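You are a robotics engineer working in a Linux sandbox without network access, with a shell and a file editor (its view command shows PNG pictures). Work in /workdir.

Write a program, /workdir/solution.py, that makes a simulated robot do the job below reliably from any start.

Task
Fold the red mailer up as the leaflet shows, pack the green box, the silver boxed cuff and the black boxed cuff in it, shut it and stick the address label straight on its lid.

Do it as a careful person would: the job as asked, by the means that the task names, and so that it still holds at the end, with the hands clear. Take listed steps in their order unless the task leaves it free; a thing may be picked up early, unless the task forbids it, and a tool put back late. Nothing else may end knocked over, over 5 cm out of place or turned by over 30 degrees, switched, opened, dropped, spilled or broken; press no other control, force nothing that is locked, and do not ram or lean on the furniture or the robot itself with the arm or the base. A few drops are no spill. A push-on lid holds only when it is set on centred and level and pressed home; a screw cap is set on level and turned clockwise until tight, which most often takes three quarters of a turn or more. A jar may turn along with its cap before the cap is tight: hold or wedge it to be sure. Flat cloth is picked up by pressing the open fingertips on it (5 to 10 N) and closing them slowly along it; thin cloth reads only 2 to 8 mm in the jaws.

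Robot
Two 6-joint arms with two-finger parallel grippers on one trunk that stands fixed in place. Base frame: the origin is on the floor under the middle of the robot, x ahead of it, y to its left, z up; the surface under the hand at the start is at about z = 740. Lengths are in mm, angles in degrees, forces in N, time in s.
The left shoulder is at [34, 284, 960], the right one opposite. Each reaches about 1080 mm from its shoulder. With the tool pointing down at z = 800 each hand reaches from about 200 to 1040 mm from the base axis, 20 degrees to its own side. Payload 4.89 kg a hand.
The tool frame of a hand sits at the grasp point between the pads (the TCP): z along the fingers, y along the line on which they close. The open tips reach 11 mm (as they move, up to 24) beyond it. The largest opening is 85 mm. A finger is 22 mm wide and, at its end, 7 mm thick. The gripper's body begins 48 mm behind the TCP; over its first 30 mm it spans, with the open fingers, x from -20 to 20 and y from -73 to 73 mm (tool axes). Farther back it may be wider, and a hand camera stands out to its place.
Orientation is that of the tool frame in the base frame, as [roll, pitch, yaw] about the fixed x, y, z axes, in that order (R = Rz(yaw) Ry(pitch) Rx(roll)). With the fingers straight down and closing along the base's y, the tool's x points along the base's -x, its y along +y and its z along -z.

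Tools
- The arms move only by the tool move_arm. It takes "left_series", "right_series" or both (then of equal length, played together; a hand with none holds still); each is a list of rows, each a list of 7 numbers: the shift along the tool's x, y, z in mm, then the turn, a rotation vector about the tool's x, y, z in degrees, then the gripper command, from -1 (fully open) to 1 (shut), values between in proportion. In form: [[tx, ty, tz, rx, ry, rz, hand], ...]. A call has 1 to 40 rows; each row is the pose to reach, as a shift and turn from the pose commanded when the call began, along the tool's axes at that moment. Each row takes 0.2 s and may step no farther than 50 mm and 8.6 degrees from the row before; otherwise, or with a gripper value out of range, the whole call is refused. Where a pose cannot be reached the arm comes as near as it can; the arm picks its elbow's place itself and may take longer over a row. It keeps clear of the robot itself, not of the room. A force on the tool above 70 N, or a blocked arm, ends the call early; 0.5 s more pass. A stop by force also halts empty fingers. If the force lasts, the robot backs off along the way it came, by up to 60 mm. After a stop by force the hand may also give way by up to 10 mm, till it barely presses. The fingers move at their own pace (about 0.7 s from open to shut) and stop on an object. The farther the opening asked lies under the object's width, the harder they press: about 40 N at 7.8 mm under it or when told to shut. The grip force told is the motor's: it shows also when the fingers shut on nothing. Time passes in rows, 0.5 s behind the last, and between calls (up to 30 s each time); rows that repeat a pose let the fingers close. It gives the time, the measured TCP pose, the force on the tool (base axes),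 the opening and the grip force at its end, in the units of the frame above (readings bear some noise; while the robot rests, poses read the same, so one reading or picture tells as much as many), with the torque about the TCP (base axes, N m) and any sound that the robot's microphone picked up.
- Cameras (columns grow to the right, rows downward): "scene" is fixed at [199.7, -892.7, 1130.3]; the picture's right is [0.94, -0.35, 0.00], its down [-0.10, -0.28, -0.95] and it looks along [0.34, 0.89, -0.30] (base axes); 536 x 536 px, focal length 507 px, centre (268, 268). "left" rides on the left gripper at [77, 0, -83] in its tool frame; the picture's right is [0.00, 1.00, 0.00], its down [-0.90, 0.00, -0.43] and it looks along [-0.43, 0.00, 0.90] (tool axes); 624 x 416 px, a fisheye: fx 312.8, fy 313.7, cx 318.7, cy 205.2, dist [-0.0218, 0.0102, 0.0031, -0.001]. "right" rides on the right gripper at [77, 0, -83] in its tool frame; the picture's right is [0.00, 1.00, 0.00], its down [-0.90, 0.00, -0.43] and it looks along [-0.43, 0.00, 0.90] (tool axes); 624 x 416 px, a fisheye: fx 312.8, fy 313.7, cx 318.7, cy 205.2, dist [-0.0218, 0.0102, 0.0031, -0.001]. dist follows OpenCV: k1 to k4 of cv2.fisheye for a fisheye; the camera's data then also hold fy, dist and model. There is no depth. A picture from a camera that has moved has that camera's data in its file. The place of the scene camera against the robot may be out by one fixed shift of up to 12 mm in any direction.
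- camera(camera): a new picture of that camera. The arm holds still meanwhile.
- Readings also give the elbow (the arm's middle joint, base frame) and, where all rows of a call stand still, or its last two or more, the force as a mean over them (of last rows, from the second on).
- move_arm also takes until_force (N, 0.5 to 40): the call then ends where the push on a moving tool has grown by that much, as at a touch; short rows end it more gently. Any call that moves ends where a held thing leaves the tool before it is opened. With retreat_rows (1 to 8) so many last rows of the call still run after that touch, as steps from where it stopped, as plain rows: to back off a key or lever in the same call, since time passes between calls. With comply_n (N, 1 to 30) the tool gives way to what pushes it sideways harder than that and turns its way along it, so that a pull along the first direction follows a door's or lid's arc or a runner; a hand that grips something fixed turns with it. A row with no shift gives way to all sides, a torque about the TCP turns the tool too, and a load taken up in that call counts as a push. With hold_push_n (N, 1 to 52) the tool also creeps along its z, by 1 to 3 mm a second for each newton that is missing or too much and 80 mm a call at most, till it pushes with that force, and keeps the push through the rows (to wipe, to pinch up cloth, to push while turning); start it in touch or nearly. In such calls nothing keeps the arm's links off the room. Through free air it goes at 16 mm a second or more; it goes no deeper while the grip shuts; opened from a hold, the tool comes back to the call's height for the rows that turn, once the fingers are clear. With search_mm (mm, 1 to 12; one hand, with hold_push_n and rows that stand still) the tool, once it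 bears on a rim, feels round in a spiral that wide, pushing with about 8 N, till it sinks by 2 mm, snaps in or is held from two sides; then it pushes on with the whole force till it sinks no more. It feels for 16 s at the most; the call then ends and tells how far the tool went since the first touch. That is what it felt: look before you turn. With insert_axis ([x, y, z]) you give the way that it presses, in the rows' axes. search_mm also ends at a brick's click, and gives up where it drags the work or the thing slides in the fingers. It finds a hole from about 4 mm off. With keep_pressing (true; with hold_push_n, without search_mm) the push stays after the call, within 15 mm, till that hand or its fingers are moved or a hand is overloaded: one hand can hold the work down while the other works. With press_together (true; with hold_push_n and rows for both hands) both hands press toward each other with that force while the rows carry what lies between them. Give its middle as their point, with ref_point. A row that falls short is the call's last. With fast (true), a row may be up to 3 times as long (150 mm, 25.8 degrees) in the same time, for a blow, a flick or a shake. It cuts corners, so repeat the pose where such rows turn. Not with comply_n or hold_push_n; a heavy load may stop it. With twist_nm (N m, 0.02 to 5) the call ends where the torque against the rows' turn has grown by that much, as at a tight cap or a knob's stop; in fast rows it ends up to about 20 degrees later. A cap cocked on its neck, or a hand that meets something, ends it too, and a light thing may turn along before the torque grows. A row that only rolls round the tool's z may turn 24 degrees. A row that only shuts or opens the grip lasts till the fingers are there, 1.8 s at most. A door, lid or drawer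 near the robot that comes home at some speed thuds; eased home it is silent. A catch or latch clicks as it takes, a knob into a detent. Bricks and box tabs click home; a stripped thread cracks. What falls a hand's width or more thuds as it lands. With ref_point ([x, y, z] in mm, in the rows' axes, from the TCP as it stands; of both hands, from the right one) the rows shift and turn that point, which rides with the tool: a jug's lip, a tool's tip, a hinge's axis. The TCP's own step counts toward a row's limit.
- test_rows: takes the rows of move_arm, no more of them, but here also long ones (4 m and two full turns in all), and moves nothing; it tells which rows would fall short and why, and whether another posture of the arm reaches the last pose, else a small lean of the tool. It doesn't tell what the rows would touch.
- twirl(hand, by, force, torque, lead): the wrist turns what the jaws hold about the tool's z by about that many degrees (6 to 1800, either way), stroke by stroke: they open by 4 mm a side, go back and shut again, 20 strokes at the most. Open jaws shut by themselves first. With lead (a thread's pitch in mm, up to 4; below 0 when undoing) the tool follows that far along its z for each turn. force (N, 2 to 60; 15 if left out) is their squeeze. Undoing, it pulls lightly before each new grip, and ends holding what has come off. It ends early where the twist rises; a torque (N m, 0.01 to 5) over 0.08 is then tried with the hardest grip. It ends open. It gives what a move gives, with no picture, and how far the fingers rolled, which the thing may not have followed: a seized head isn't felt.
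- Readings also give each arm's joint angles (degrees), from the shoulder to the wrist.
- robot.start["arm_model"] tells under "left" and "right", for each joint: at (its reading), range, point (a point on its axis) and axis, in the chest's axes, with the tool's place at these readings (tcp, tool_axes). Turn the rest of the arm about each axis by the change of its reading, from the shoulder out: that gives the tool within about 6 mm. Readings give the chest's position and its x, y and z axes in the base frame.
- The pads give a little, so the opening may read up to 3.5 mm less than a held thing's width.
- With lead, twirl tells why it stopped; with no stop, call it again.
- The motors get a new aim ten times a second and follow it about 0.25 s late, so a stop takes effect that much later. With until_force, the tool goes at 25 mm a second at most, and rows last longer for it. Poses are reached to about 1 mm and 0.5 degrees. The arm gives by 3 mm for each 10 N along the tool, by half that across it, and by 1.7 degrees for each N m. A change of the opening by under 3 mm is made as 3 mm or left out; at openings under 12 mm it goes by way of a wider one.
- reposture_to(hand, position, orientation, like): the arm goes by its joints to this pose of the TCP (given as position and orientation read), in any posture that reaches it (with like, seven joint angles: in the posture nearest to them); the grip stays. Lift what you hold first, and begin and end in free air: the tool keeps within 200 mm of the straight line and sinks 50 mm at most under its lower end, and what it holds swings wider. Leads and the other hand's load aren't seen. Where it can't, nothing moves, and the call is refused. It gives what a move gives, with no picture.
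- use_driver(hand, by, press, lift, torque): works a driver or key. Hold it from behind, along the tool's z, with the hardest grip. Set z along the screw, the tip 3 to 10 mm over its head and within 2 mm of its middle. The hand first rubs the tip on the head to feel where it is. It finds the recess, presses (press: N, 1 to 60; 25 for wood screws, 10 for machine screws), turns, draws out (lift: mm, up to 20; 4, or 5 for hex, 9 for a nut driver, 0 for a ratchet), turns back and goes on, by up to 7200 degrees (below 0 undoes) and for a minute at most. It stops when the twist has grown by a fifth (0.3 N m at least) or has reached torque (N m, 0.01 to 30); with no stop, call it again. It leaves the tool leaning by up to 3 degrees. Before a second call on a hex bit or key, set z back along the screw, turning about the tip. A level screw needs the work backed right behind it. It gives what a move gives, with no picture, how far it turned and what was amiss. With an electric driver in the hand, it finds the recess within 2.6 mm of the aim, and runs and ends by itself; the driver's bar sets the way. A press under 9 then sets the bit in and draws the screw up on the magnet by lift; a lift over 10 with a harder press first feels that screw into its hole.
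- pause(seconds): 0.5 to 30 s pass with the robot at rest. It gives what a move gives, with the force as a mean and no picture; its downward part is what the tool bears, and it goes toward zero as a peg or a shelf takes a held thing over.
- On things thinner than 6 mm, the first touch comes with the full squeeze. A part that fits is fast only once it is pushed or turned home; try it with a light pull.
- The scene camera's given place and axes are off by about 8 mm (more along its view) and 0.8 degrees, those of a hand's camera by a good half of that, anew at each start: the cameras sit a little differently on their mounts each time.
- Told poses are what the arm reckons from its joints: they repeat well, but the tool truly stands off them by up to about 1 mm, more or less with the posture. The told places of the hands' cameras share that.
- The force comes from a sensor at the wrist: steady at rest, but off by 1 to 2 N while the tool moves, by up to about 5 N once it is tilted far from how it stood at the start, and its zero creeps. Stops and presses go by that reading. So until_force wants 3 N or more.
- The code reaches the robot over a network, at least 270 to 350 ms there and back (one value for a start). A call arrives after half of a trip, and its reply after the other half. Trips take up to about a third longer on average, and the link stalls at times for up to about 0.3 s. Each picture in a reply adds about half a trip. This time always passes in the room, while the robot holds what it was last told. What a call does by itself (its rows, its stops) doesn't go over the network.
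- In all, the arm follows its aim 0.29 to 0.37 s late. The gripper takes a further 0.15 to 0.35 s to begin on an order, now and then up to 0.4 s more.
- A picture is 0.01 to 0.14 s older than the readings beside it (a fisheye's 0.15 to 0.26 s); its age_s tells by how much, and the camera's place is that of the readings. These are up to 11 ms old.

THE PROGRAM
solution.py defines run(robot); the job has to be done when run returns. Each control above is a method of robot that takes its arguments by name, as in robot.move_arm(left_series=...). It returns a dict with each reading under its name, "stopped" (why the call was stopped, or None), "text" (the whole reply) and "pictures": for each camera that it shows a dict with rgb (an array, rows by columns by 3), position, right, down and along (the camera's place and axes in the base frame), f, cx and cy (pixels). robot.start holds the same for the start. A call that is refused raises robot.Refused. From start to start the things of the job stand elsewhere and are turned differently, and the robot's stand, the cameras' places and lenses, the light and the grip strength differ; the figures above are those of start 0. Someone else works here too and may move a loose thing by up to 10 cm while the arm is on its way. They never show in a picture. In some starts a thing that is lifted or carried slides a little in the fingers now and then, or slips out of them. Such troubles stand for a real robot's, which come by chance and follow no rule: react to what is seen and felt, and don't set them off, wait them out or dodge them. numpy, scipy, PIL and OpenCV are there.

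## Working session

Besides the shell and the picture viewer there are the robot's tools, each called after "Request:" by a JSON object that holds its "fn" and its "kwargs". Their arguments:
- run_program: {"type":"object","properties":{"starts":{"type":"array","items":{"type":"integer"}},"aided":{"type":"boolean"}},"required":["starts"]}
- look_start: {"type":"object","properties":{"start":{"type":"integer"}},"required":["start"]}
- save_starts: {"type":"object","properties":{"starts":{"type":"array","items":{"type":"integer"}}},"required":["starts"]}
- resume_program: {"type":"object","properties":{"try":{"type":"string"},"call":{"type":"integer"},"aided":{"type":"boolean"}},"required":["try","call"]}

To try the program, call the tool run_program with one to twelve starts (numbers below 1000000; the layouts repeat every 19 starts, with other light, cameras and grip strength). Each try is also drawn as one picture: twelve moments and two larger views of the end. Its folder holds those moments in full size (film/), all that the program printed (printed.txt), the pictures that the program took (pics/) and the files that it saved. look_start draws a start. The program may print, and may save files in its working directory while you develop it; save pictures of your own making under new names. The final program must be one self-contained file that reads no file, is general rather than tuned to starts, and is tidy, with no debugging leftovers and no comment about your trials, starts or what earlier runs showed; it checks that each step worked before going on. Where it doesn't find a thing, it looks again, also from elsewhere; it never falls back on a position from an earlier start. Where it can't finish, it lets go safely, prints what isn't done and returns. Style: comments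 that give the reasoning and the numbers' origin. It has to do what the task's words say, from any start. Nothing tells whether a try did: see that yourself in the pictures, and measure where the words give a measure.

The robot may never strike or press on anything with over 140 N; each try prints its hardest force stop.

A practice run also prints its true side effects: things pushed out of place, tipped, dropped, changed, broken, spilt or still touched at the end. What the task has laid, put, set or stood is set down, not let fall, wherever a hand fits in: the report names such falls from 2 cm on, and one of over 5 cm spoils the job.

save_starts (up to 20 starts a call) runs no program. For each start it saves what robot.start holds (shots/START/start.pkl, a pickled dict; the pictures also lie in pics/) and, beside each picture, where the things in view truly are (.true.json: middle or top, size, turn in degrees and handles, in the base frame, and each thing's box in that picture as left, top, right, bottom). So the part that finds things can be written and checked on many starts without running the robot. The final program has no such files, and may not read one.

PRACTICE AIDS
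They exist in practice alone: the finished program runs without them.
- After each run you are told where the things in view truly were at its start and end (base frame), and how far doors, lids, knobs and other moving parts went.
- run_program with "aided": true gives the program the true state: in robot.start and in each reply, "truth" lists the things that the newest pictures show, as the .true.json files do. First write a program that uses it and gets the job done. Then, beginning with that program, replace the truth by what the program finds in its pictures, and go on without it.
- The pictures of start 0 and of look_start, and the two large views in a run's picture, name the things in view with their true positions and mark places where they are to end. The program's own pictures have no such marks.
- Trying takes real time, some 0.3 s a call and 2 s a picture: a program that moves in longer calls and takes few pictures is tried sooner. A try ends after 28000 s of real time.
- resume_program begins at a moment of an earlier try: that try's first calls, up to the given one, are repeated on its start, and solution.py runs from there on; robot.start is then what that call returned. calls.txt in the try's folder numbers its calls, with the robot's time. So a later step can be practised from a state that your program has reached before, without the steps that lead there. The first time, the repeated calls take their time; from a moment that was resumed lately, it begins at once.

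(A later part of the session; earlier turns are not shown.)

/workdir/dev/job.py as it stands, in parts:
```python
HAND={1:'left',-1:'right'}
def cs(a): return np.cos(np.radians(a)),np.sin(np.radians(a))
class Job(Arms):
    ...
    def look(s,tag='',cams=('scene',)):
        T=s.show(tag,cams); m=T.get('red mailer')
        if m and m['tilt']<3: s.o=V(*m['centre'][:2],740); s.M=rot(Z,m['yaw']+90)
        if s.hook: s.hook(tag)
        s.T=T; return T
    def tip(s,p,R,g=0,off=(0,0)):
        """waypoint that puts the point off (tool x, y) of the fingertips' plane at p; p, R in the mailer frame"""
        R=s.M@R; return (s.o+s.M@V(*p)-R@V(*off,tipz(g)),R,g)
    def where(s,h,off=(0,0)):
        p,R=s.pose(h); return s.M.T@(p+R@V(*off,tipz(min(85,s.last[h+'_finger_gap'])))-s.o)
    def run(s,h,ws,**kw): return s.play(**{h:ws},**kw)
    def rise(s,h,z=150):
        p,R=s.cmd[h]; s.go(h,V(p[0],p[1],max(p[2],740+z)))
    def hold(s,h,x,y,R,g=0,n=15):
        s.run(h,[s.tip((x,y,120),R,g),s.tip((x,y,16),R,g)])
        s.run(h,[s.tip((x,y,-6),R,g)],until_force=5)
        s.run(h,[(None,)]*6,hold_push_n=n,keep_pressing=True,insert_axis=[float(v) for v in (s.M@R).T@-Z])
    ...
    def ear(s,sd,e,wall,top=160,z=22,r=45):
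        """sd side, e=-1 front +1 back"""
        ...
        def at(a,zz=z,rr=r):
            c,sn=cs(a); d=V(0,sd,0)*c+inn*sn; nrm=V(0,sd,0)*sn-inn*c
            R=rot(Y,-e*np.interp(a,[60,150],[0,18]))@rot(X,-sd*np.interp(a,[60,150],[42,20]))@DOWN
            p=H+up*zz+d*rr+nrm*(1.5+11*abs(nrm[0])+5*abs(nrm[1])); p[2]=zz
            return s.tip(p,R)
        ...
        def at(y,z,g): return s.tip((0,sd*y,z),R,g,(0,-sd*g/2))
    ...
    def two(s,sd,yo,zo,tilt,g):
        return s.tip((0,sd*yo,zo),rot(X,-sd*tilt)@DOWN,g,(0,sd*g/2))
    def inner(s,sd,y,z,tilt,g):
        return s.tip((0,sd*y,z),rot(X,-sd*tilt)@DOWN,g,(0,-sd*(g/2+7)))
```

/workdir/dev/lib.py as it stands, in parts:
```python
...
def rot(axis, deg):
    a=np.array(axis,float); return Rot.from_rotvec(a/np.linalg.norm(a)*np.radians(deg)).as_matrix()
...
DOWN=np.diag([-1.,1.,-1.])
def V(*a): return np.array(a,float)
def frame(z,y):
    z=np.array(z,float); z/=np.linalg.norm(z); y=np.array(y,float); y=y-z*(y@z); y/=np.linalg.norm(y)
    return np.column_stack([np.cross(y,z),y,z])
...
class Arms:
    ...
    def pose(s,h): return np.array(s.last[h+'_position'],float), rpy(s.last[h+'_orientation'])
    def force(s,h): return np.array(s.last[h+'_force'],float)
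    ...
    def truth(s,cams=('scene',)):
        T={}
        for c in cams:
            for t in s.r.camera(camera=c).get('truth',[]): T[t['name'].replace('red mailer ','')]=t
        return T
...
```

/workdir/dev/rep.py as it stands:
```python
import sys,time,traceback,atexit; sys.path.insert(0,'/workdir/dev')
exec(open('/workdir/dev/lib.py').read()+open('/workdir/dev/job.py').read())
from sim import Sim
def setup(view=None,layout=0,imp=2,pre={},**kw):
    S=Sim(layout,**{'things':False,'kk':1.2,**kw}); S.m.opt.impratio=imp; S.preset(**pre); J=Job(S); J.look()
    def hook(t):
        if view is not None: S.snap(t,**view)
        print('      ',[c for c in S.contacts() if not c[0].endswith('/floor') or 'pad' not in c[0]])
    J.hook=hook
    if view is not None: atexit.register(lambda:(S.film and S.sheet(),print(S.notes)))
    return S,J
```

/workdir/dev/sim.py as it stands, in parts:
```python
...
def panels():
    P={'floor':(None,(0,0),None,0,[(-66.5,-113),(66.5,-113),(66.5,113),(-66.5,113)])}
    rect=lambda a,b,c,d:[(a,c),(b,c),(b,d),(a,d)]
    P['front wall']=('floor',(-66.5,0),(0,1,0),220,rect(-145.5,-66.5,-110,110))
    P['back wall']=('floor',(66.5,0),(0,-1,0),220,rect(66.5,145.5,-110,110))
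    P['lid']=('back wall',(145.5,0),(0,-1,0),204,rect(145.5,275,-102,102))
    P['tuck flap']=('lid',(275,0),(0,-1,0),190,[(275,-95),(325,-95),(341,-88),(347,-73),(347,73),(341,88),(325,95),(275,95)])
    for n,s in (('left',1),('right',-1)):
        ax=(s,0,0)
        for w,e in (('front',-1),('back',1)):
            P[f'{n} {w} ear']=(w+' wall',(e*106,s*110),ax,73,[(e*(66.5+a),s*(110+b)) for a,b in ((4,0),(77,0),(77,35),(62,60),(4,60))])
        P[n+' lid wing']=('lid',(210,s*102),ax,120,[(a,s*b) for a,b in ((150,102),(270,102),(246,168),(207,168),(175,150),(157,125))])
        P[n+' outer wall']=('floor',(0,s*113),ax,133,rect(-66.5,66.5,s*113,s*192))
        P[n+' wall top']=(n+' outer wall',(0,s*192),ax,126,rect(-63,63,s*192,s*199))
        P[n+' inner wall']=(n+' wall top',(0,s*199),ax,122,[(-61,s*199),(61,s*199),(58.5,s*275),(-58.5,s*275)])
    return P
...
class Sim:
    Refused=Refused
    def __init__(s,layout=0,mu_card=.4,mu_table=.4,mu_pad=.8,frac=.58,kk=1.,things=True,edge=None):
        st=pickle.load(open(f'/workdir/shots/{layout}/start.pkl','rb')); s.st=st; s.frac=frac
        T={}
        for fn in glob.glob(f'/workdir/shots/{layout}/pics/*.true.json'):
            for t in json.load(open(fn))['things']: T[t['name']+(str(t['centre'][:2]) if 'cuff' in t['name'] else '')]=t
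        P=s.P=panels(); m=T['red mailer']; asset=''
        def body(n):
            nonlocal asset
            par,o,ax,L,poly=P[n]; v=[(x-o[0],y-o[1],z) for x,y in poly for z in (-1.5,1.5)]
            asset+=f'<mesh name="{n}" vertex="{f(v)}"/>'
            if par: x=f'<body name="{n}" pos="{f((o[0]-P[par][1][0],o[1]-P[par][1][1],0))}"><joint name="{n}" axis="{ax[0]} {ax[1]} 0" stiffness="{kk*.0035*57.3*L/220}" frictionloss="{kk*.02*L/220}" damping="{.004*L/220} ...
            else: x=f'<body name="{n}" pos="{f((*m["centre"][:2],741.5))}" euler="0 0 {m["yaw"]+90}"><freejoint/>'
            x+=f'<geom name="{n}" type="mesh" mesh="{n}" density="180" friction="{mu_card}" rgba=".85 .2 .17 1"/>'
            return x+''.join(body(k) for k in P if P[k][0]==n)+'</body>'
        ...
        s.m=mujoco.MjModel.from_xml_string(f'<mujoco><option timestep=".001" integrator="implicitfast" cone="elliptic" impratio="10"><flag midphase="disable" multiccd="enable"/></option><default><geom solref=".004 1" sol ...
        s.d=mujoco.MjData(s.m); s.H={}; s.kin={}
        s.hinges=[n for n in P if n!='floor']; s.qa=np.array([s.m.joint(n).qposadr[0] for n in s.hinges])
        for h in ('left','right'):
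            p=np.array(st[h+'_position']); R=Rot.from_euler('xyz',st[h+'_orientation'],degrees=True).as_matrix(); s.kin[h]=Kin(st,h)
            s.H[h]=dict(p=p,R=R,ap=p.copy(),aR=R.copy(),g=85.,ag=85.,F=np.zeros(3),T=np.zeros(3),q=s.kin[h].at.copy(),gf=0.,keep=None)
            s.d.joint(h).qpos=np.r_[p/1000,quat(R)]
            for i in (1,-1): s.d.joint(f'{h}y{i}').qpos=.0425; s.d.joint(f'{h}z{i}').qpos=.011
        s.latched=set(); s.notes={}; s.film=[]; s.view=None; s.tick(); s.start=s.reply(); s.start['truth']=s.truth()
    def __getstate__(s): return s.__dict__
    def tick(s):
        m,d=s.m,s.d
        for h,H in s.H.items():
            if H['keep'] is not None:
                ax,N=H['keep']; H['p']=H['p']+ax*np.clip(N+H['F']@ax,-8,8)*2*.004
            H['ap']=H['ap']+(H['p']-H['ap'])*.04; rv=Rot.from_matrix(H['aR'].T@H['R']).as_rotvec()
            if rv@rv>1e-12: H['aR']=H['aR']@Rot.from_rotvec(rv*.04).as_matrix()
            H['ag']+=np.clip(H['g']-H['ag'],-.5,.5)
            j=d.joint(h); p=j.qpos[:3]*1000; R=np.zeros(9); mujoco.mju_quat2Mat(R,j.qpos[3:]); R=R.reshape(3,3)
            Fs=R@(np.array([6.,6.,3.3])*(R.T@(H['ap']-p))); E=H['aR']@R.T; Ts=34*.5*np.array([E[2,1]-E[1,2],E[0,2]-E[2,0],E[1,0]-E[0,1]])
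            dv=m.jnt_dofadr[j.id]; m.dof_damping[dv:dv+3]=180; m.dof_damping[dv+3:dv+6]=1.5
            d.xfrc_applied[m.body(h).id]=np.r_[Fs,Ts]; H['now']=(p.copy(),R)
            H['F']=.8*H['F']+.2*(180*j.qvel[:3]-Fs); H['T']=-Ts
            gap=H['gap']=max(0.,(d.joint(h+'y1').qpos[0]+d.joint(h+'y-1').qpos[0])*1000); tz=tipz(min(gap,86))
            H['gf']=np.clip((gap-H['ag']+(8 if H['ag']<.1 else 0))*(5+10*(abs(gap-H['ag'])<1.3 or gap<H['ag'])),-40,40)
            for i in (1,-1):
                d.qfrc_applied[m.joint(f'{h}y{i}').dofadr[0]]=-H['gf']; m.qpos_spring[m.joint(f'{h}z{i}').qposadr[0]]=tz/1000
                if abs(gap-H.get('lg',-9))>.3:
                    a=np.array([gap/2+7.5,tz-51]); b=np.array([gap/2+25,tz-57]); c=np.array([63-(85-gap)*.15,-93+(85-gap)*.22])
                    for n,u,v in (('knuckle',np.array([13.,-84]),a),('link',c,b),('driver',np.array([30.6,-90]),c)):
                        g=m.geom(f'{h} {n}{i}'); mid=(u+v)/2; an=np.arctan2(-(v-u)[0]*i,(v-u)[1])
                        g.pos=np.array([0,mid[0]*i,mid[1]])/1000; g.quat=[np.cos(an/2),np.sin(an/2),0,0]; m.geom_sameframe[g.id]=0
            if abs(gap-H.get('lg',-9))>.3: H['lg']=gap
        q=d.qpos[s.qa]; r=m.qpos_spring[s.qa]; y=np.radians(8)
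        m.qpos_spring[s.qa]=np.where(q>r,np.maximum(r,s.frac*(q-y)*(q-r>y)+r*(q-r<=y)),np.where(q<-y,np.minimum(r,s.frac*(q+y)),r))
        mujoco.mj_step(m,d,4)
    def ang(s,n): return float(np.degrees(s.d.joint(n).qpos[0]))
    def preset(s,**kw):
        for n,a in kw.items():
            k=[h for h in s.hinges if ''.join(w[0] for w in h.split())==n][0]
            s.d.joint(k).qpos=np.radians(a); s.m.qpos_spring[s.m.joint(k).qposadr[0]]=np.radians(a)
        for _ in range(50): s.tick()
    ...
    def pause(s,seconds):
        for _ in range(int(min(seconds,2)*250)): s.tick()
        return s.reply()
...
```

```bash
cd /workdir; cat >> dev/job.py <<'E'
    def catch(s,h,E,u,r,pre=6,top=56,n=4,shrink=2,cam=-X,g=78,depth=28):
        """rub a flap up with the outer finger's pad and end gripping it upright; u points from its edge to its hinge"""
        R0=frame(-Z,u)
        if R0[:,0]@cam<0: R0=frame(-Z,-u)
        sg=np.sign(u@R0[:,1]); R=rot(np.cross(Z,u),-3.5)@R0
        off=(0,-sg*g/2); at=lambda d,z,R=R,g=g:s.tip(E+u*d+Z*z,R,g,(0,-sg*g/2))
        s.run(h,[at(-8,120),at(-8,8)]); s.run(h,[at(-8,-6)],until_force=3); z0=s.where(h,off)[2]+.3
        s.run(h,[at(-6,z0+.8),at(-3,z0)]); d=-3; F0=s.force(h)
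        while -(s.force(h)-F0)@s.M@u<pre and d<10: d+=1; s.run(h,[at(d,z0)])
        print('   rub z0',round(z0,1),'d',d,s.where(h,off),s.force(h))
        s.run(h,[at(d+r-(r-shrink*k/n)*cs(top*k/n)[0],z0+(r-shrink*k/n)*cs(top*k/n)[1]) for k in range(1,n+1)])
        s.look('rubbed',('scene',h))
        s.run(h,[at(d+r*.6,r*.8),at(d+r*.8,r*.72,R0),at(r-1.5,r-depth,R0,40),at(r-1.5,r-depth,R0,4),at(r,r-depth,R0,0),(None,)])
    def side(s,sd,log=lambda t:0):
        h=HAND[sd]; G=lambda y,z,g:s.tip((0,sd*y,z),DOWN,g)
        s.catch(h,V(0,sd*277,0),-sd*Y,80); log('grip')
        s.run(h,[G(113+84*cs(a)[0],52+79*cs(a)[1],0) for a in range(10,91,10)]); log('up')
        s.run(h,[G(113,131,50),G(135,175,70)]); log('free')
        i=lambda *a:s.inner(sd,*a); two=lambda *a:s.two(sd,*a)
        s.run(h,[i(240,165,35,0),i(215,22,35,0),i(175,22,35,0)]+[i(114.5+58*cs(a)[0],58*cs(a)[1],35,0) for a in (30,45,60,75,88)]); log('up')
        s.run(h,[i(116,72,40,25),i(113,82,45,50),i(102,96,45,50),two(115,58,45,55)]); log('two')
    def roll(s,sd,log=lambda t:0):
        h=HAND[sd]; two=lambda *a:s.two(sd,*a)
        for t,g,z in ((20,60,62),(10,55,58),(5,52,53),(0,50,48),(0,42,46),(0,35,44),(0,20,42)):
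            s.run(h,[two(114.5,z,t,g)]); log(f'{t} {g}')
            if s.force(h)[2]>22: return False
        r=s.run(h,[two(109.5,42,0,0)]*2); print(r['text'][-200:]); log('pinch'); print(s.last[h+'_finger_gap'])
        s.run(h,[two(125,50,0,30)]*2); log('open')
E
sed -i 's/frictionloss="{kk\*.02\*L\/220}"/frictionloss="{kk*.005*L\/220}"/; s/(58.5,s\*275),(-58.5,s\*275)/(58.5,s*276.3),(-58.5,s*276.3)/' dev/sim.py
cat > tmp/t.py <<'E'
exec(open('/workdir/dev/rep.py').read())
S,J=setup(dict(az=172,el=20,at=(0,130,80),fov=400),pre=dict(fw=77,bw=88,l=-10,lfe=85,lbe=85))
J.hold('right',0,-45,DOWN,0,20)
J.side(1,J.look); J.hook=None; J.roll(1,J.look)
E
python tmp/t.py
```

```text
 | ([531.0, -30.0, 741.5], -89.0, 0) bw=87 fw=77 lbe=85 lfe=85 l=-11 | F [0. 0. 0.] [0. 0. 0.]
   rub z0 0.7 d 3 [  0.  275.1   0.8] [-0.1  6.2  0. ]
rubbed | ([531.1, -31.7, 741.5], -89.0, 0) bw=86 fw=77 lbe=85 lfe=85 liw=-22 low=57 lwt=-36 l=-12 | F [-0.   3.7  2.9] [ 0.1 -2.8 20. ]
       [('left pad-1/left wall top', 2.9), ('left pad1/left inner wall', 4.9)]
grip | ([531.2, -34.6, 741.6], -89.0, 0) bw=86 fw=77 lbe=85 lfe=85 liw=26 low=37 lwt=-70 l=-12 | F [-0.  0.  0.] [ 0.1 -1.4 20. ]
       []
up | ([531.2, -34.4, 741.6], -89.1, 0) bw=86 fw=77 lbe=85 lfe=85 liw=26 low=37 lwt=-70 l=-12 | F [ 0. -0.  0.] [ 0.1 -0.1 20.1]
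       []
free | ([531.2, -34.4, 741.6], -89.1, 0) bw=86 fw=77 lbe=85 lfe=85 liw=26 low=37 lwt=-70 l=-12 | F [-0.  0.  0.] [ 0.1 -0.1 20.1]
       []
up | ([531.4, -38.0, 741.6], -89.0, 0) bw=86 fw=77 lbe=92 lfe=91 liw=-76 low=90 lwt=-104 l=-12 | F [-0.   4.2 -0.3] [ 0.1 -2.5 20.1]
       [('left front ear/left outer wall', 0.7), ('left back ear/left outer wall', 1.4), ('left pad-1/left inner wall', 3.2), ('left back-1/left inner wall', 0.9)]
two | ([531.5, -39.1, 741.6], -89.0, 0) bw=86 fw=76 lbe=104 lfe=94 liw=-83 low=91 lwt=-100 l=-12 | F [-0.2  9.4 -1.3] [ 0.1 -3.7 19.9]
       [('left front ear/left outer wall', 1.2), ('left back ear/left outer wall', 4.8), ('left outer wall/left inner wall', 1.6), ('left pad1/left inner wall', 9.2)]
20 60 | ([531.5, -40.3, 741.6], -89.0, 0) bw=83 fw=76 lbe=111 lfe=101 liw=-83 low=93 lwt=-100 l=-12 | F [-0.1  7.7 -1.1] [ 0.1 -3.9 20. ]
10 55 | ([531.5, -40.9, 741.6], -89.0, 0) bw=80 fw=75 lbe=109 lfe=103 liw=-77 low=93 lwt=-106 l=-12 | F [-0.1  6.8  1.6] [ 0.1 -3.2 20. ]
5 52 | ([531.5, -41.3, 741.5], -89.0, 0) bw=79 fw=75 lbe=108 lfe=104 liw=-74 low=94 lwt=-109 l=-13 | F [-0.1  7.1  2.5] [ 0.1 -3.3 20.1]
0 50 | ([531.5, -41.8, 741.5], -89.0, 0) bw=79 fw=75 lbe=107 lfe=103 liw=-73 low=94 lwt=-109 l=-13 | F [-0.1  7.4  2.7] [ 0.1 -3.5 20. ]
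0 42 | ([531.5, -42.3, 741.6], -89.0, 0) bw=77 fw=74 lbe=106 lfe=103 liw=-76 low=94 lwt=-107 l=-13 | F [-0.1  7.   1.6] [ 0.1 -3.5 20.1]
0 35 | ([531.5, -42.8, 741.6], -89.0, 0) bw=76 fw=73 lbe=106 lfe=103 liw=-77 low=94 lwt=-105 l=-13 | F [-0.1  7.   1.2] [ 0.1 -3.2 20. ]
0 20 | ([531.5, -43.3, 741.6], -89.0, 0) bw=73 fw=71 lbe=104 lfe=103 liw=-78 low=94 lwt=-105 l=-13 | F [-0.1  6.4  1.3] [ 0.1 -3.1 20.1]

pinch | ([531.6, -45.4, 741.6], -89.0, 0) bw=75 fw=72 lbe=99 lfe=98 liw=-61 low=92 lwt=-121 l=-13 | F [-0.1  5.9 -0.8] [ 0.1 -5.  20. ]
8.021576736060538
open | ([531.6, -45.3, 741.6], -89.0, 0) bw=85 fw=76 lbe=90 lfe=90 liw=-76 low=90 lwt=-96 l=-12 | F [-0.   2.1 -0.1] [ 0.1 -1.7 20. ]
{}
```

View /workdir/tmp/a.png

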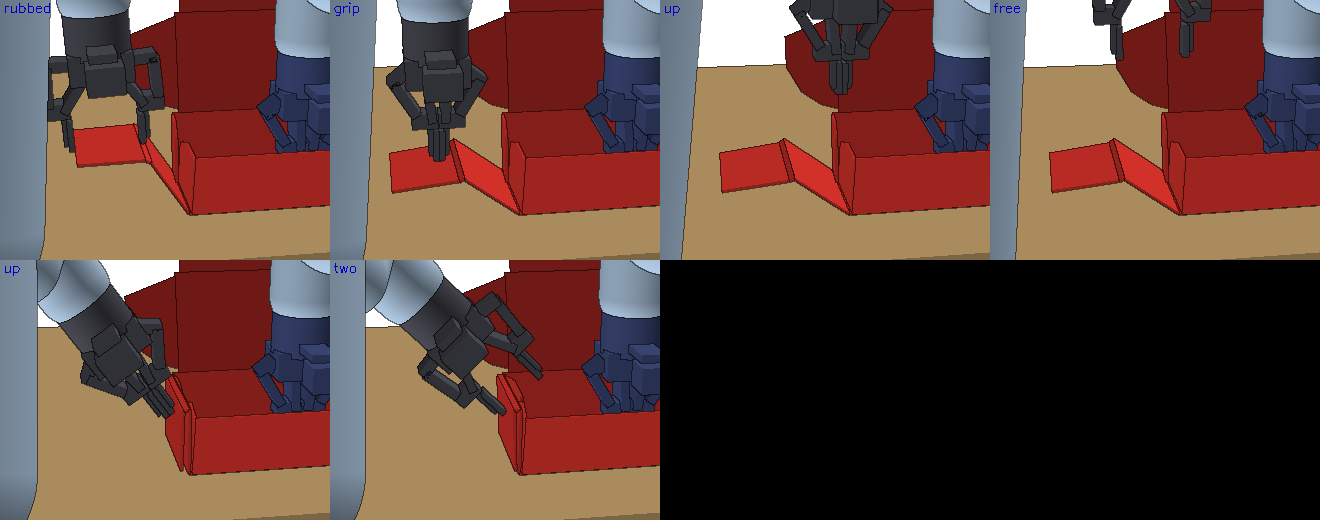

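```bash
cd /workdir; cat > tmp/e.py <<'E'
def run(robot,J=None):
    J=J or Job(robot); J.look('start')
    J.run('right',[(J.cmd['right'][0]+V(-30,0,20),)]); J.rise('right')
    def G(a,g,r=54):
        c,sn=cs(a); return J.tip((-66.5-r*c,-30,1.5+r*sn),rot(Y,a-90)@rot(Z,90)@DOWN,g)
    J.run('right',[G(77,50,120)]); cur=77
    for tgt,wait in ((70,0),(92,0),(60,0),(92,0),(92,25),(110,0),(45,0),(92,0),(120,0),(120,25)):
        J.run('right',[G(cur,50),G(cur,4),G(cur,0),(None,)]); F0=J.force('right'); T0=V(*J.last['right_ft_torque'])
        J.run('right',[G(a,0) for a in np.linspace(cur,tgt,6)]+[(None,)]*3)
        dF=J.M.T@(J.force('right')-F0); dT=J.M.T@(V(*J.last['right_ft_torque'])-T0); p=J.M.T@(J.pose('right')[0]-J.o)-V(-66.5,0,1.5)
        tq=dT[1]+(p[2]*dF[0]-p[0]*dF[2])/1000
        if wait: robot.pause(seconds=wait)
        J.run('right',[G(tgt,80),G(tgt+(cur-tgt)*.6,80),G(tgt+(cur-tgt)*.6,80,110)]); T=J.truth(('right',))
        print(f'from {cur:.1f} to {tgt} wait {wait} torque {tq:.3f} rest',T['front wall']['now'],'gap',J.last['right_finger_gap']); cur=T['front wall']['now']
E
cat dev/lib.py dev/job.py tmp/e.py > solution.py; sed -n 56,62p runs/016_start0/calls.txt
```

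```text
56 94.9 s move_arm
57 98.4 s move_arm
58 98.7 s camera
59 102.2 s move_arm
60 102.5 s camera
61 106.1 s move_arm
62 106.4 s camera
```

Request:
{"fn": "resume_program", "kwargs": {"try": "016_start0", "call": 60, "aided": true}}

```text
start 0: the program ran to its end; ended at 241 s after 46 calls; force stops 0; side effects: po mailer is still touched; picture: runs/020_start0/film.png
truly, at the start (base frame, mm): red mailer middle [531.0, -30.0, 741.0], turned -89.0 degrees; green box middle [397.0, 284.0, 751.0], turned -23.0 degrees; red mailer inside top [535.0, -30.0, 743.0], turned -89.0 degrees; boxed cuff middle [547.0, -377.0, 774.0], turned 65.0 degrees; boxed cuff middle [730.0, -280.0, 774.0], turned -57.0 degrees; address label middle [614.0, 282.0, 815.0], turned -61.0 degrees; red mailer right inner wall middle [537.0, -268.0, 741.0], turned to 0.0 degrees (shut 90.0, open 0.0); label feeder middle [643.0, 298.0, 777.0], turned -61.0 degrees; red mailer right wall top middle [536.0, -226.0, 741.0], turned to 0.0 degrees (shut 90.0, open 0.0); red mailer left back ear middle [632.0, 113.0, 741.0], turned to 0.0 degrees (shut 90.0, open 0.0); red mailer right outer wall middle [535.0, -183.0, 741.0], turned to -0.0 degrees (shut 90.0, open 0.0); red mailer left lid wing middle [738.0, 107.0, 741.0], turned to 0.0 degrees (shut 90.0, open 0.0); red mailer left wall top middle [526.0, 166.0, 741.0], turned to 0.0 degrees (shut 90.0, open 0.0); red mailer left inner wall middle [525.0, 208.0, 741.0], turned to 0.0 degrees (shut 90.0, open 0.0); red mailer right front ear middle [430.0, -173.0, 741.0], turned to -0.0 degrees (shut 90.0, open 0.0); red mailer left outer wall middle [527.0, 123.0, 741.0], turned to -0.0 degrees (shut 90.0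, open 0.0)
truly, at the end (base frame, mm): red mailer middle [540.0, -30.0, 741.0], turned -88.0 degrees; green box middle [397.0, 284.0, 751.0], turned -23.0 degrees; red mailer inside top [544.0, -30.0, 743.0], turned -88.0 degrees; boxed cuff middle [547.0, -377.0, 774.0], turned 65.0 degrees; boxed cuff middle [730.0, -280.0, 774.0], turned -57.0 degrees; address label middle [614.0, 282.0, 815.0], turned -61.0 degrees; red mailer left back ear middle [640.0, 113.0, 742.0], turned to 0.0 degrees (shut 90.0, open 0.0); red mailer left outer wall middle [535.0, 122.0, 742.0], turned to 0.0 degrees (shut 90.0, open 0.0); red mailer front wall middle [465.0, -33.0, 780.0], turned to 76.7 degrees (shut 90.0, open 0.0); red mailer back wall middle [647.0, -27.0, 741.0], turned to 0.0 degrees (shut 90.0, open 0.0); red mailer left wall top middle [534.0, 165.0, 742.0], turned to -0.0 degrees (shut 90.0, open 0.0); red mailer left front ear middle [460.0, 107.0, 779.0], turned to -1.0 degrees (shut 90.0, open 0.0); red mailer right front ear middle [469.0, -173.0, 779.0], turned to -1.0 degrees (shut 90.0, open 0.0); red mailer left inner wall middle [532.0, 207.0, 742.0], turned to -0.0 degrees (shut 90.0, open 0.0); red mailer left lid wing middle [747.0, 108.0, 742.0], turned to 0.0 degrees (shut 90.0, open 0.0); red mailer right outer wall middle [546.0, -183.0, 742.0], turned to -0.0 degrees (shut 90.0, open 0.0)
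truly, parts that move: red mailer right inner wall turns from 90 (shut) to 0 (open) degrees: 0 at the start, 0 to 0 on the way, -0 at the end; red mailer right wall top turns from 90 (shut) to 0 (open) degrees: 0 at the start, 0 to 0 on the way, -0 at the end; red mailer left back ear turns from 90 (shut) to 0 (open) degrees: 0 at the start, 0 to 0 on the way, 0 at the end; red mailer right outer wall turns from 90 (shut) to 0 (open) degrees: -0 at the start, -0 to -0 on the way, -0 at the end; red mailer left lid wing turns from 90 (shut) to 0 (open) degrees: 0 at the start, 0 to 0 on the way, 0 at the end; red mailer left wall top turns from 90 (shut) to 0 (open) degrees: 0 at the start, 0 to 0 on the way, -0 at the end; red mailer left inner wall turns from 90 (shut) to 0 (open) degrees: 0 at the start, 0 to 0 on the way, -0 at the end; red mailer right front ear turns from 90 (shut) to 0 (open) degrees: -0 at the start, -8.6 to -0 on the way, -1 at the end
start | ([540.0, -31.0, 741.0], -88.0, 0) fw=77 lfe=-1 rfe=-1 | F [ 0.5  0.6 12.8] [ 2.1 -1.1 -1.1]
from 77.0 to 70 wait 0 torque 0.106 rest 70.3 gap 80.7
from 70.3 to 92 wait 0 torque -0.289 rest 76.7 gap 80.3
from 76.7 to 60 wait 0 torque 0.081 rest 60.2 gap 80.3
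from 60.2 to 92 wait 0 torque -0.327 rest 76.7 gap 80.3
from 76.7 to 92 wait 25 torque -0.115 rest 76.7 gap 80.1
from 76.7 to 110 wait 0 torque -0.405 rest 76.7 gap 80.7
from 76.7 to 45 wait 0 torque 0.046 rest 60.0 gap 80.1
from 60.0 to 92 wait 0 torque -0.378 rest 76.7 gap 80.3
from 76.7 to 120 wait 0 torque -0.573 rest 76.7 gap 80.1
from 76.7 to 120 wait 25 torque -0.629 rest 76.7 gap 80.1
```

```bash
cd /workdir; python - <<'E'
s=open('dev/sim.py').read()
s=s.replace('stiffness="{kk*.0035*57.3*L/220}" frictionloss="{kk*.005*L/220}"','stiffness="{kk*.0032*57.3*L/220}" frictionloss="{kk*.0032*8.4*L/220}" solreffriction=".002 1" solimpfriction=".9999 .9999 .001"')
a=s.index("        q=d.qpos[s.qa]; r="); b=s.index("        mujoco.mj_step(m,d,4)")
s=s[:a]+"""        q=np.degrees(d.qpos[s.qa]); up=q>s.hi; s.hi=np.maximum(s.hi,q); r0=s.frac*np.maximum(0,s.hi-26.5)
        s.back=np.where(up,0,np.maximum(s.back,s.frac*(r0-q-26.5))); s.back=np.minimum(s.back,np.maximum(0,s.frac*(s.hi-q)+(s.hi<27)*99))
        m.qpos_spring[s.qa]=np.radians(r0-s.back)
"""+s[b:]
s=s.replace("s.latched=set();","s.hi=np.zeros(len(s.qa)); s.back=np.zeros(len(s.qa));").replace("frac=.58","frac=.6")
s=s.replace("s.m.qpos_spring[s.m.joint(k).qposadr[0]]=np.radians(a)","s.hi[s.hinges.index(k)]=max(0,a/s.frac+12.5)*(a>0)")
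open('dev/sim.py','w').write(s)
E
sed -i "s/'kk':1.2/'kk':1./" dev/rep.py; sed -i 's/l=-10/l=-6/' tmp/t.py; python tmp/t.py
```

```text
 | ([531.0, -30.0, 741.5], -89.0, 0) bw=86 fw=77 lbe=85 lfe=85 l=-6 | F [0. 0. 0.] [0. 0. 0.]
   rub z0 0.7 d 4 [  0.  274.3   0.9] [-0.1  7.5  0.1]
rubbed | ([531.3, -37.0, 741.6], -89.0, 0) bw=85 fw=76 lbe=85 lfe=85 liw=23 low=7 lwt=23 l=-6 | F [-0.   1.2  0.5] [ 0.1 -4.7 20.1]
       [('left pad1/left inner wall', 1.2)]
grip | ([531.3, -36.8, 741.6], -89.0, 0) bw=85 fw=76 lbe=85 lfe=85 liw=44 low=1 lwt=45 l=-6 | F [0.1 0.6 0.7] [ 0.  -0.7 20. ]
       [('left pad1/left inner wall', 40.3), ('left pad-1/left inner wall', 39.6)]
up | ([531.3, -37.2, 741.6], -89.0, 0) bw=84 fw=76 lbe=90 lfe=90 liw=-2 low=89 lwt=4 l=-6 | F [0.  1.4 0. ] [ 0.  -0.9 20. ]
       [('left front ear/left outer wall', 0.3), ('left back ear/left outer wall', 0.2), ('left pad1/left inner wall', 40.6), ('left pad-1/left inner wall', 39.4)]
free | ([531.3, -37.1, 741.6], -89.0, 0) bw=84 fw=76 lbe=85 lfe=85 liw=15 low=38 lwt=16 l=-6 | F [-0.  0.  0.] [ 0.1 -0.2 19.9]
       []
up | ([531.3, -37.3, 741.5], -89.0, 0) bw=83 fw=75 lbe=90 lfe=89 liw=17 low=88 lwt=17 l=-6 | F [0.  1.9 0.7] [ 0.1 -0.7 20. ]
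       [('left front ear/left outer wall', 0.4), ('left back ear/left outer wall', 0.4), ('left back-1/left outer wall', 1.9)]
two | ([531.3, -37.9, 741.6], -89.1, 0) bw=83 fw=75 lbe=93 lfe=96 liw=35 low=90 lwt=38 l=-6 | F [0.  1.2 1.3] [ 0.1 -1.4 20.1]
       [('left front ear/left inner wall', 0.8), ('left back ear/left wall top', 0.5), ('left pad-1/left inner wall', 1.6)]
20 60 | ([531.4, -38.0, 741.6], -89.1, 0) bw=83 fw=76 lbe=92 lfe=95 liw=56 low=89 lwt=40 l=-6 | F [0.  1.4 2.1] [ 0.1 -0.9 19.9]
10 55 | ([531.4, -38.1, 741.5], -89.1, 0) bw=83 fw=79 lbe=94 lfe=95 liw=74 low=90 lwt=38 l=-6 | F [0.  0.5 2.5] [ 0.1 -0.7 20.1]
5 52 | ([531.4, -38.1, 741.5], -89.1, 0) bw=83 fw=81 lbe=93 lfe=93 liw=82 low=90 lwt=41 l=-6 | F [0.  0.9 2.8] [ 0.  -0.5 20. ]
0 50 | ([531.4, -38.2, 741.5], -89.1, 0) bw=83 fw=82 lbe=93 lfe=93 liw=86 low=90 lwt=45 l=-6 | F [0.  0.7 3. ] [ 0.  -0.7 19.9]
0 42 | ([531.4, -38.4, 741.5], -89.1, 0) bw=84 fw=83 lbe=92 lfe=92 liw=93 low=90 lwt=46 l=-6 | F [0.  0.4 2.5] [ 0. -1. 20.]
0 35 | ([531.4, -38.5, 741.5], -89.1, 0) bw=84 fw=84 lbe=92 lfe=92 liw=100 low=90 lwt=47 l=-6 | F [0.  0.4 2.6] [ 0.  -1.1 20. ]
0 20 | ([531.4, -39.2, 741.5], -89.1, 0) bw=86 fw=86 lbe=90 lfe=90 liw=111 low=89 lwt=54 l=-6 | F [0.1 0.2 3.3] [ 0.1 -2.3 20.1]

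pinch | ([531.4, -40.0, 741.5], -89.1, 0) bw=87 fw=87 lbe=90 lfe=90 liw=127 low=90 lwt=53 l=-6 | F [ 0.1 -0.1  2.2] [ 0.1 -1.9 20.1]
8.011429791095276
open | ([531.4, -39.6, 741.6], -89.1, 0) bw=87 fw=87 lbe=90 lfe=90 liw=106 low=89 lwt=55 l=-6 | F [ 0.1 -2.   0.4] [ 0.   0.5 20. ]
{'touch left driver-1/left inner wall': 0.4, 'touch left follower-1/left inner wall': 0.6}
```

View /workdir/tmp/a.png

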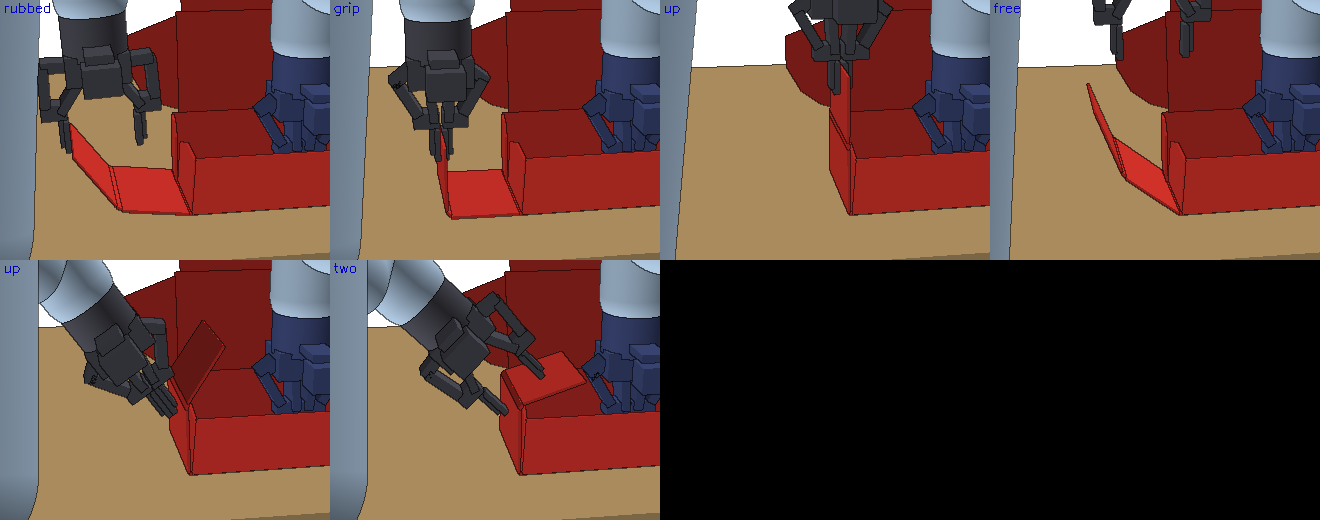

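```bash
cd /workdir; cat > tmp/e.py <<'E'
def run(robot,J=None):
    J=J or Job(robot); C=('left',); J.look('start')
    J.run('right',[(J.cmd['right'][0]+V(-30,0,20),)]); J.rise('right'); J.rise('left')
    J.run('left',[J.tip((0,180,170),DOWN)])
    J.hold('right',0,-45,DOWN,0,20); J.look('held')
    at=J.ear(1,-1,80); J.run('left',[at(120),at(120,130)])
    R=rot(X,-20)@DOWN
    J.run('left',[J.tip((-120,80,130),R),J.tip((-120,80,45),R),J.tip((-78,80,45),R),J.tip((-110,80,45),R),J.tip((-110,80,130),R)]); J.look('ear')
    log=lambda t:J.look(t,C)
    J.side(1,log); J.roll(1,log); J.look('end')
E
cat dev/lib.py dev/job.py tmp/e.py > solution.py
```

```text
(no output)
```

Request:
{"fn": "resume_program", "kwargs": {"try": "016_start0", "call": 60, "aided": true}}

```text
start 0: the program ran to its end; ended at 175 s after 45 calls; force stops 0; side effects: po mailer is still touched; po mailer left side is still touched; po mailer left inner is still touched; picture: runs/021_start0/film.png
truly, at the start (base frame, mm): red mailer middle [531.0, -30.0, 741.0], turned -89.0 degrees; green box middle [397.0, 284.0, 751.0], turned -23.0 degrees; red mailer inside top [535.0, -30.0, 743.0], turned -89.0 degrees; boxed cuff middle [547.0, -377.0, 774.0], turned 65.0 degrees; boxed cuff middle [730.0, -280.0, 774.0], turned -57.0 degrees; address label middle [614.0, 282.0, 815.0], turned -61.0 degrees; red mailer right inner wall middle [537.0, -268.0, 741.0], turned to 0.0 degrees (shut 90.0, open 0.0); label feeder middle [643.0, 298.0, 777.0], turned -61.0 degrees; red mailer right wall top middle [536.0, -226.0, 741.0], turned to 0.0 degrees (shut 90.0, open 0.0); red mailer left back ear middle [632.0, 113.0, 741.0], turned to 0.0 degrees (shut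 90.0, open 0.0); red mailer right outer wall middle [535.0, -183.0, 741.0], turned to -0.0 degrees (shut 90.0, open 0.0); red mailer left lid wing middle [738.0, 107.0, 741.0], turned to 0.0 degrees (shut 90.0, open 0.0); red mailer left wall top middle [526.0, 166.0, 741.0], turned to 0.0 degrees (shut 90.0, open 0.0); red mailer left inner wall middle [525.0, 208.0, 741.0], turned to 0.0 degrees (shut 90.0, open 0.0); red mailer right front ear middle [430.0, -173.0, 741.0], turned to -0.0 degrees (shut 90.0, open 0.0); red mailer left outer wall middle [527.0, 123.0, 741.0], turned to -0.0 degrees (shut 90.0, open 0.0)
truly, at the end (base frame, mm): red mailer middle [541.0, -33.0, 741.0], turned -88.0 degrees; green box middle [397.0, 284.0, 751.0], turned -23.0 degrees; red mailer inside top [545.0, -32.0, 743.0], turned -88.0 degrees; boxed cuff middle [547.0, -377.0, 774.0], turned 65.0 degrees; boxed cuff middle [730.0, -280.0, 774.0], turned -57.0 degrees; address label middle [614.0, 282.0, 815.0], turned -61.0 degrees; red mailer left inner wall middle [538.0, 44.0, 809.0], turned to 105.8 degrees (shut 90.0, open 0.0); red mailer left wall top middle [537.0, 79.0, 824.0], turned to 11.9 degrees (shut 90.0, open 0.0); red mailer left outer wall middle [537.0, 80.0, 781.0], turned to 90.6 degrees (shut 90.0, open 0.0); red mailer left front ear middle [487.0, 75.0, 787.0], turned to 91.3 degrees (shut 90.0, open 0.0); red mailer front wall middle [461.0, -35.0, 779.0], turned to 71.2 degrees (shut 90.0, open 0.0); red mailer right outer wall middle [546.0, -185.0, 742.0], turned to 0.0 degrees (shut 90.0, open 0.0); red mailer back wall middle [647.0, -29.0, 741.0], turned to 0.0 degrees (shut 90.0, open 0.0); red mailer right front ear middle [466.0, -175.0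, 777.0], turned to -1.0 degrees (shut 90.0, open 0.0); red mailer left back ear middle [640.0, 111.0, 742.0], turned to 0.0 degrees (shut 90.0, open 0.0); red mailer right back ear middle [650.0, -169.0, 742.0], turned to 0.0 degrees (shut 90.0, open 0.0)
truly, parts that move: red mailer right inner wall turns from 90 (shut) to 0 (open) degrees: 0 at the start, 0 to 0 on the way, -0 at the end; red mailer right wall top turns from 90 (shut) to 0 (open) degrees: 0 at the start, 0 to 0 on the way, -0 at the end; red mailer left back ear turns from 90 (shut) to 0 (open) degrees: 0 at the start, 0 to 0 on the way, 0 at the end; red mailer right outer wall turns from 90 (shut) to 0 (open) degrees: -0 at the start, -0 to -0 on the way, 0 at the end; red mailer left lid wing turns from 90 (shut) to 0 (open) degrees: 0 at the start, 0 to 0 on the way, 0 at the end; red mailer left wall top turns from 90 (shut) to 0 (open) degrees: 0 at the start, 0 to 20.9 on the way, 11.9 at the end; red mailer left inner wall turns from 90 (shut) to 0 (open) degrees: 0 at the start, -2.9 to 106.1 on the way, 105.8 at the end; red mailer right front ear turns from 90 (shut) to 0 (open) degrees: -0 at the start, -1 to -0 on the way, -1 at the end
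start | ([540.0, -31.0, 741.0], -88.0, 0) fw=77 lfe=-1 rfe=-1 | F [ 0.5  0.6 12.8] [ 2.1 -1.1 -1.1]
held | ([540.0, -30.0, 741.0], -88.0, 0) fw=77 lfe=-1 rfe=-1 | F [-0.6  0.2 -0.2] [-4.4 -2.4 19.7]
ear | ([540.0, -30.0, 741.0], -88.0, 0) fw=77 lfe=80 rfe=-1 | F [-0.4  0.2  0.1] [-3.3 -2.6 19.3]
   rub z0 0.0 d 4 [ -0.7 275.1   0.2] [ 0.   6.6 -0.1]
rubbed | ([540.0, -33.0, 741.0], -88.0, 0) fw=77 lfe=80 liw=35 lwt=21 rfe=-1 | F [-0.9  3.6  2.4] [-3.9 -3.5 19.2]
grip | ([540.0, -33.0, 741.0], -88.0, 0) fw=77 lfe=80 liw=78 lwt=13 rfe=-1 | F [0.4 3.8 3.2] [-4.6 -4.6 20. ]
up | ([540.0, -33.0, 741.0], -88.0, 0) fw=75 lfe=90 liw=-3 low=90 lwt=3 rfe=-1 | F [-4.4  1.  15.5] [-3.4 -3.1 19.6]
free | ([540.0, -33.0, 741.0], -88.0, 0) fw=75 lfe=80 liw=24 low=42 lwt=8 rfe=-1 | F [ 0.3 -0.7 -0.3] [-4.1 -4.  20.1]
up | ([540.0, -33.0, 741.0], -88.0, 0) fw=74 lfe=89 liw=25 low=88 lwt=8 rfe=-1 | F [-0.5  2.7  0. ] [-4.  -3.5 19.7]
two | ([540.0, -33.0, 741.0], -88.0, 0) fw=73 lfe=112 liw=48 low=96 lwt=14 rfe=-1 | F [0.  3.3 1.3] [-3.9 -3.2 19.5]
20 60 | ([541.0, -33.0, 741.0], -88.0, 0) fw=71 lfe=108 liw=71 low=96 lwt=18 rfe=-1 | F [0.9 1.2 1.9] [-3.8 -3.3 20.1]
10 55 | ([541.0, -33.0, 741.0], -88.0, 0) fw=71 lfe=103 liw=89 low=94 lwt=16 rfe=-1 | F [-2.4  0.   6.7] [-3.6 -3.4 19.7]
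5 52 | ([541.0, -33.0, 741.0], -88.0, 0) fw=71 lfe=92 liw=104 low=91 lwt=11 rfe=-1 | F [-4.5  0.2 15.7] [-3.3 -2.9 19.3]
0 50 | ([541.0, -33.0, 741.0], -88.0, 0) fw=71 lfe=91 liw=106 low=91 lwt=12 rfe=-1 | F [-6.8  0.  25.5] [-2.7 -3.  18.8]
end | ([541.0, -33.0, 741.0], -88.0, 0) fw=71 lfe=91 liw=106 low=91 lwt=12 rfe=-1 | F [-6.8  0.  25.5] [-2.7 -3.  18.8]
```

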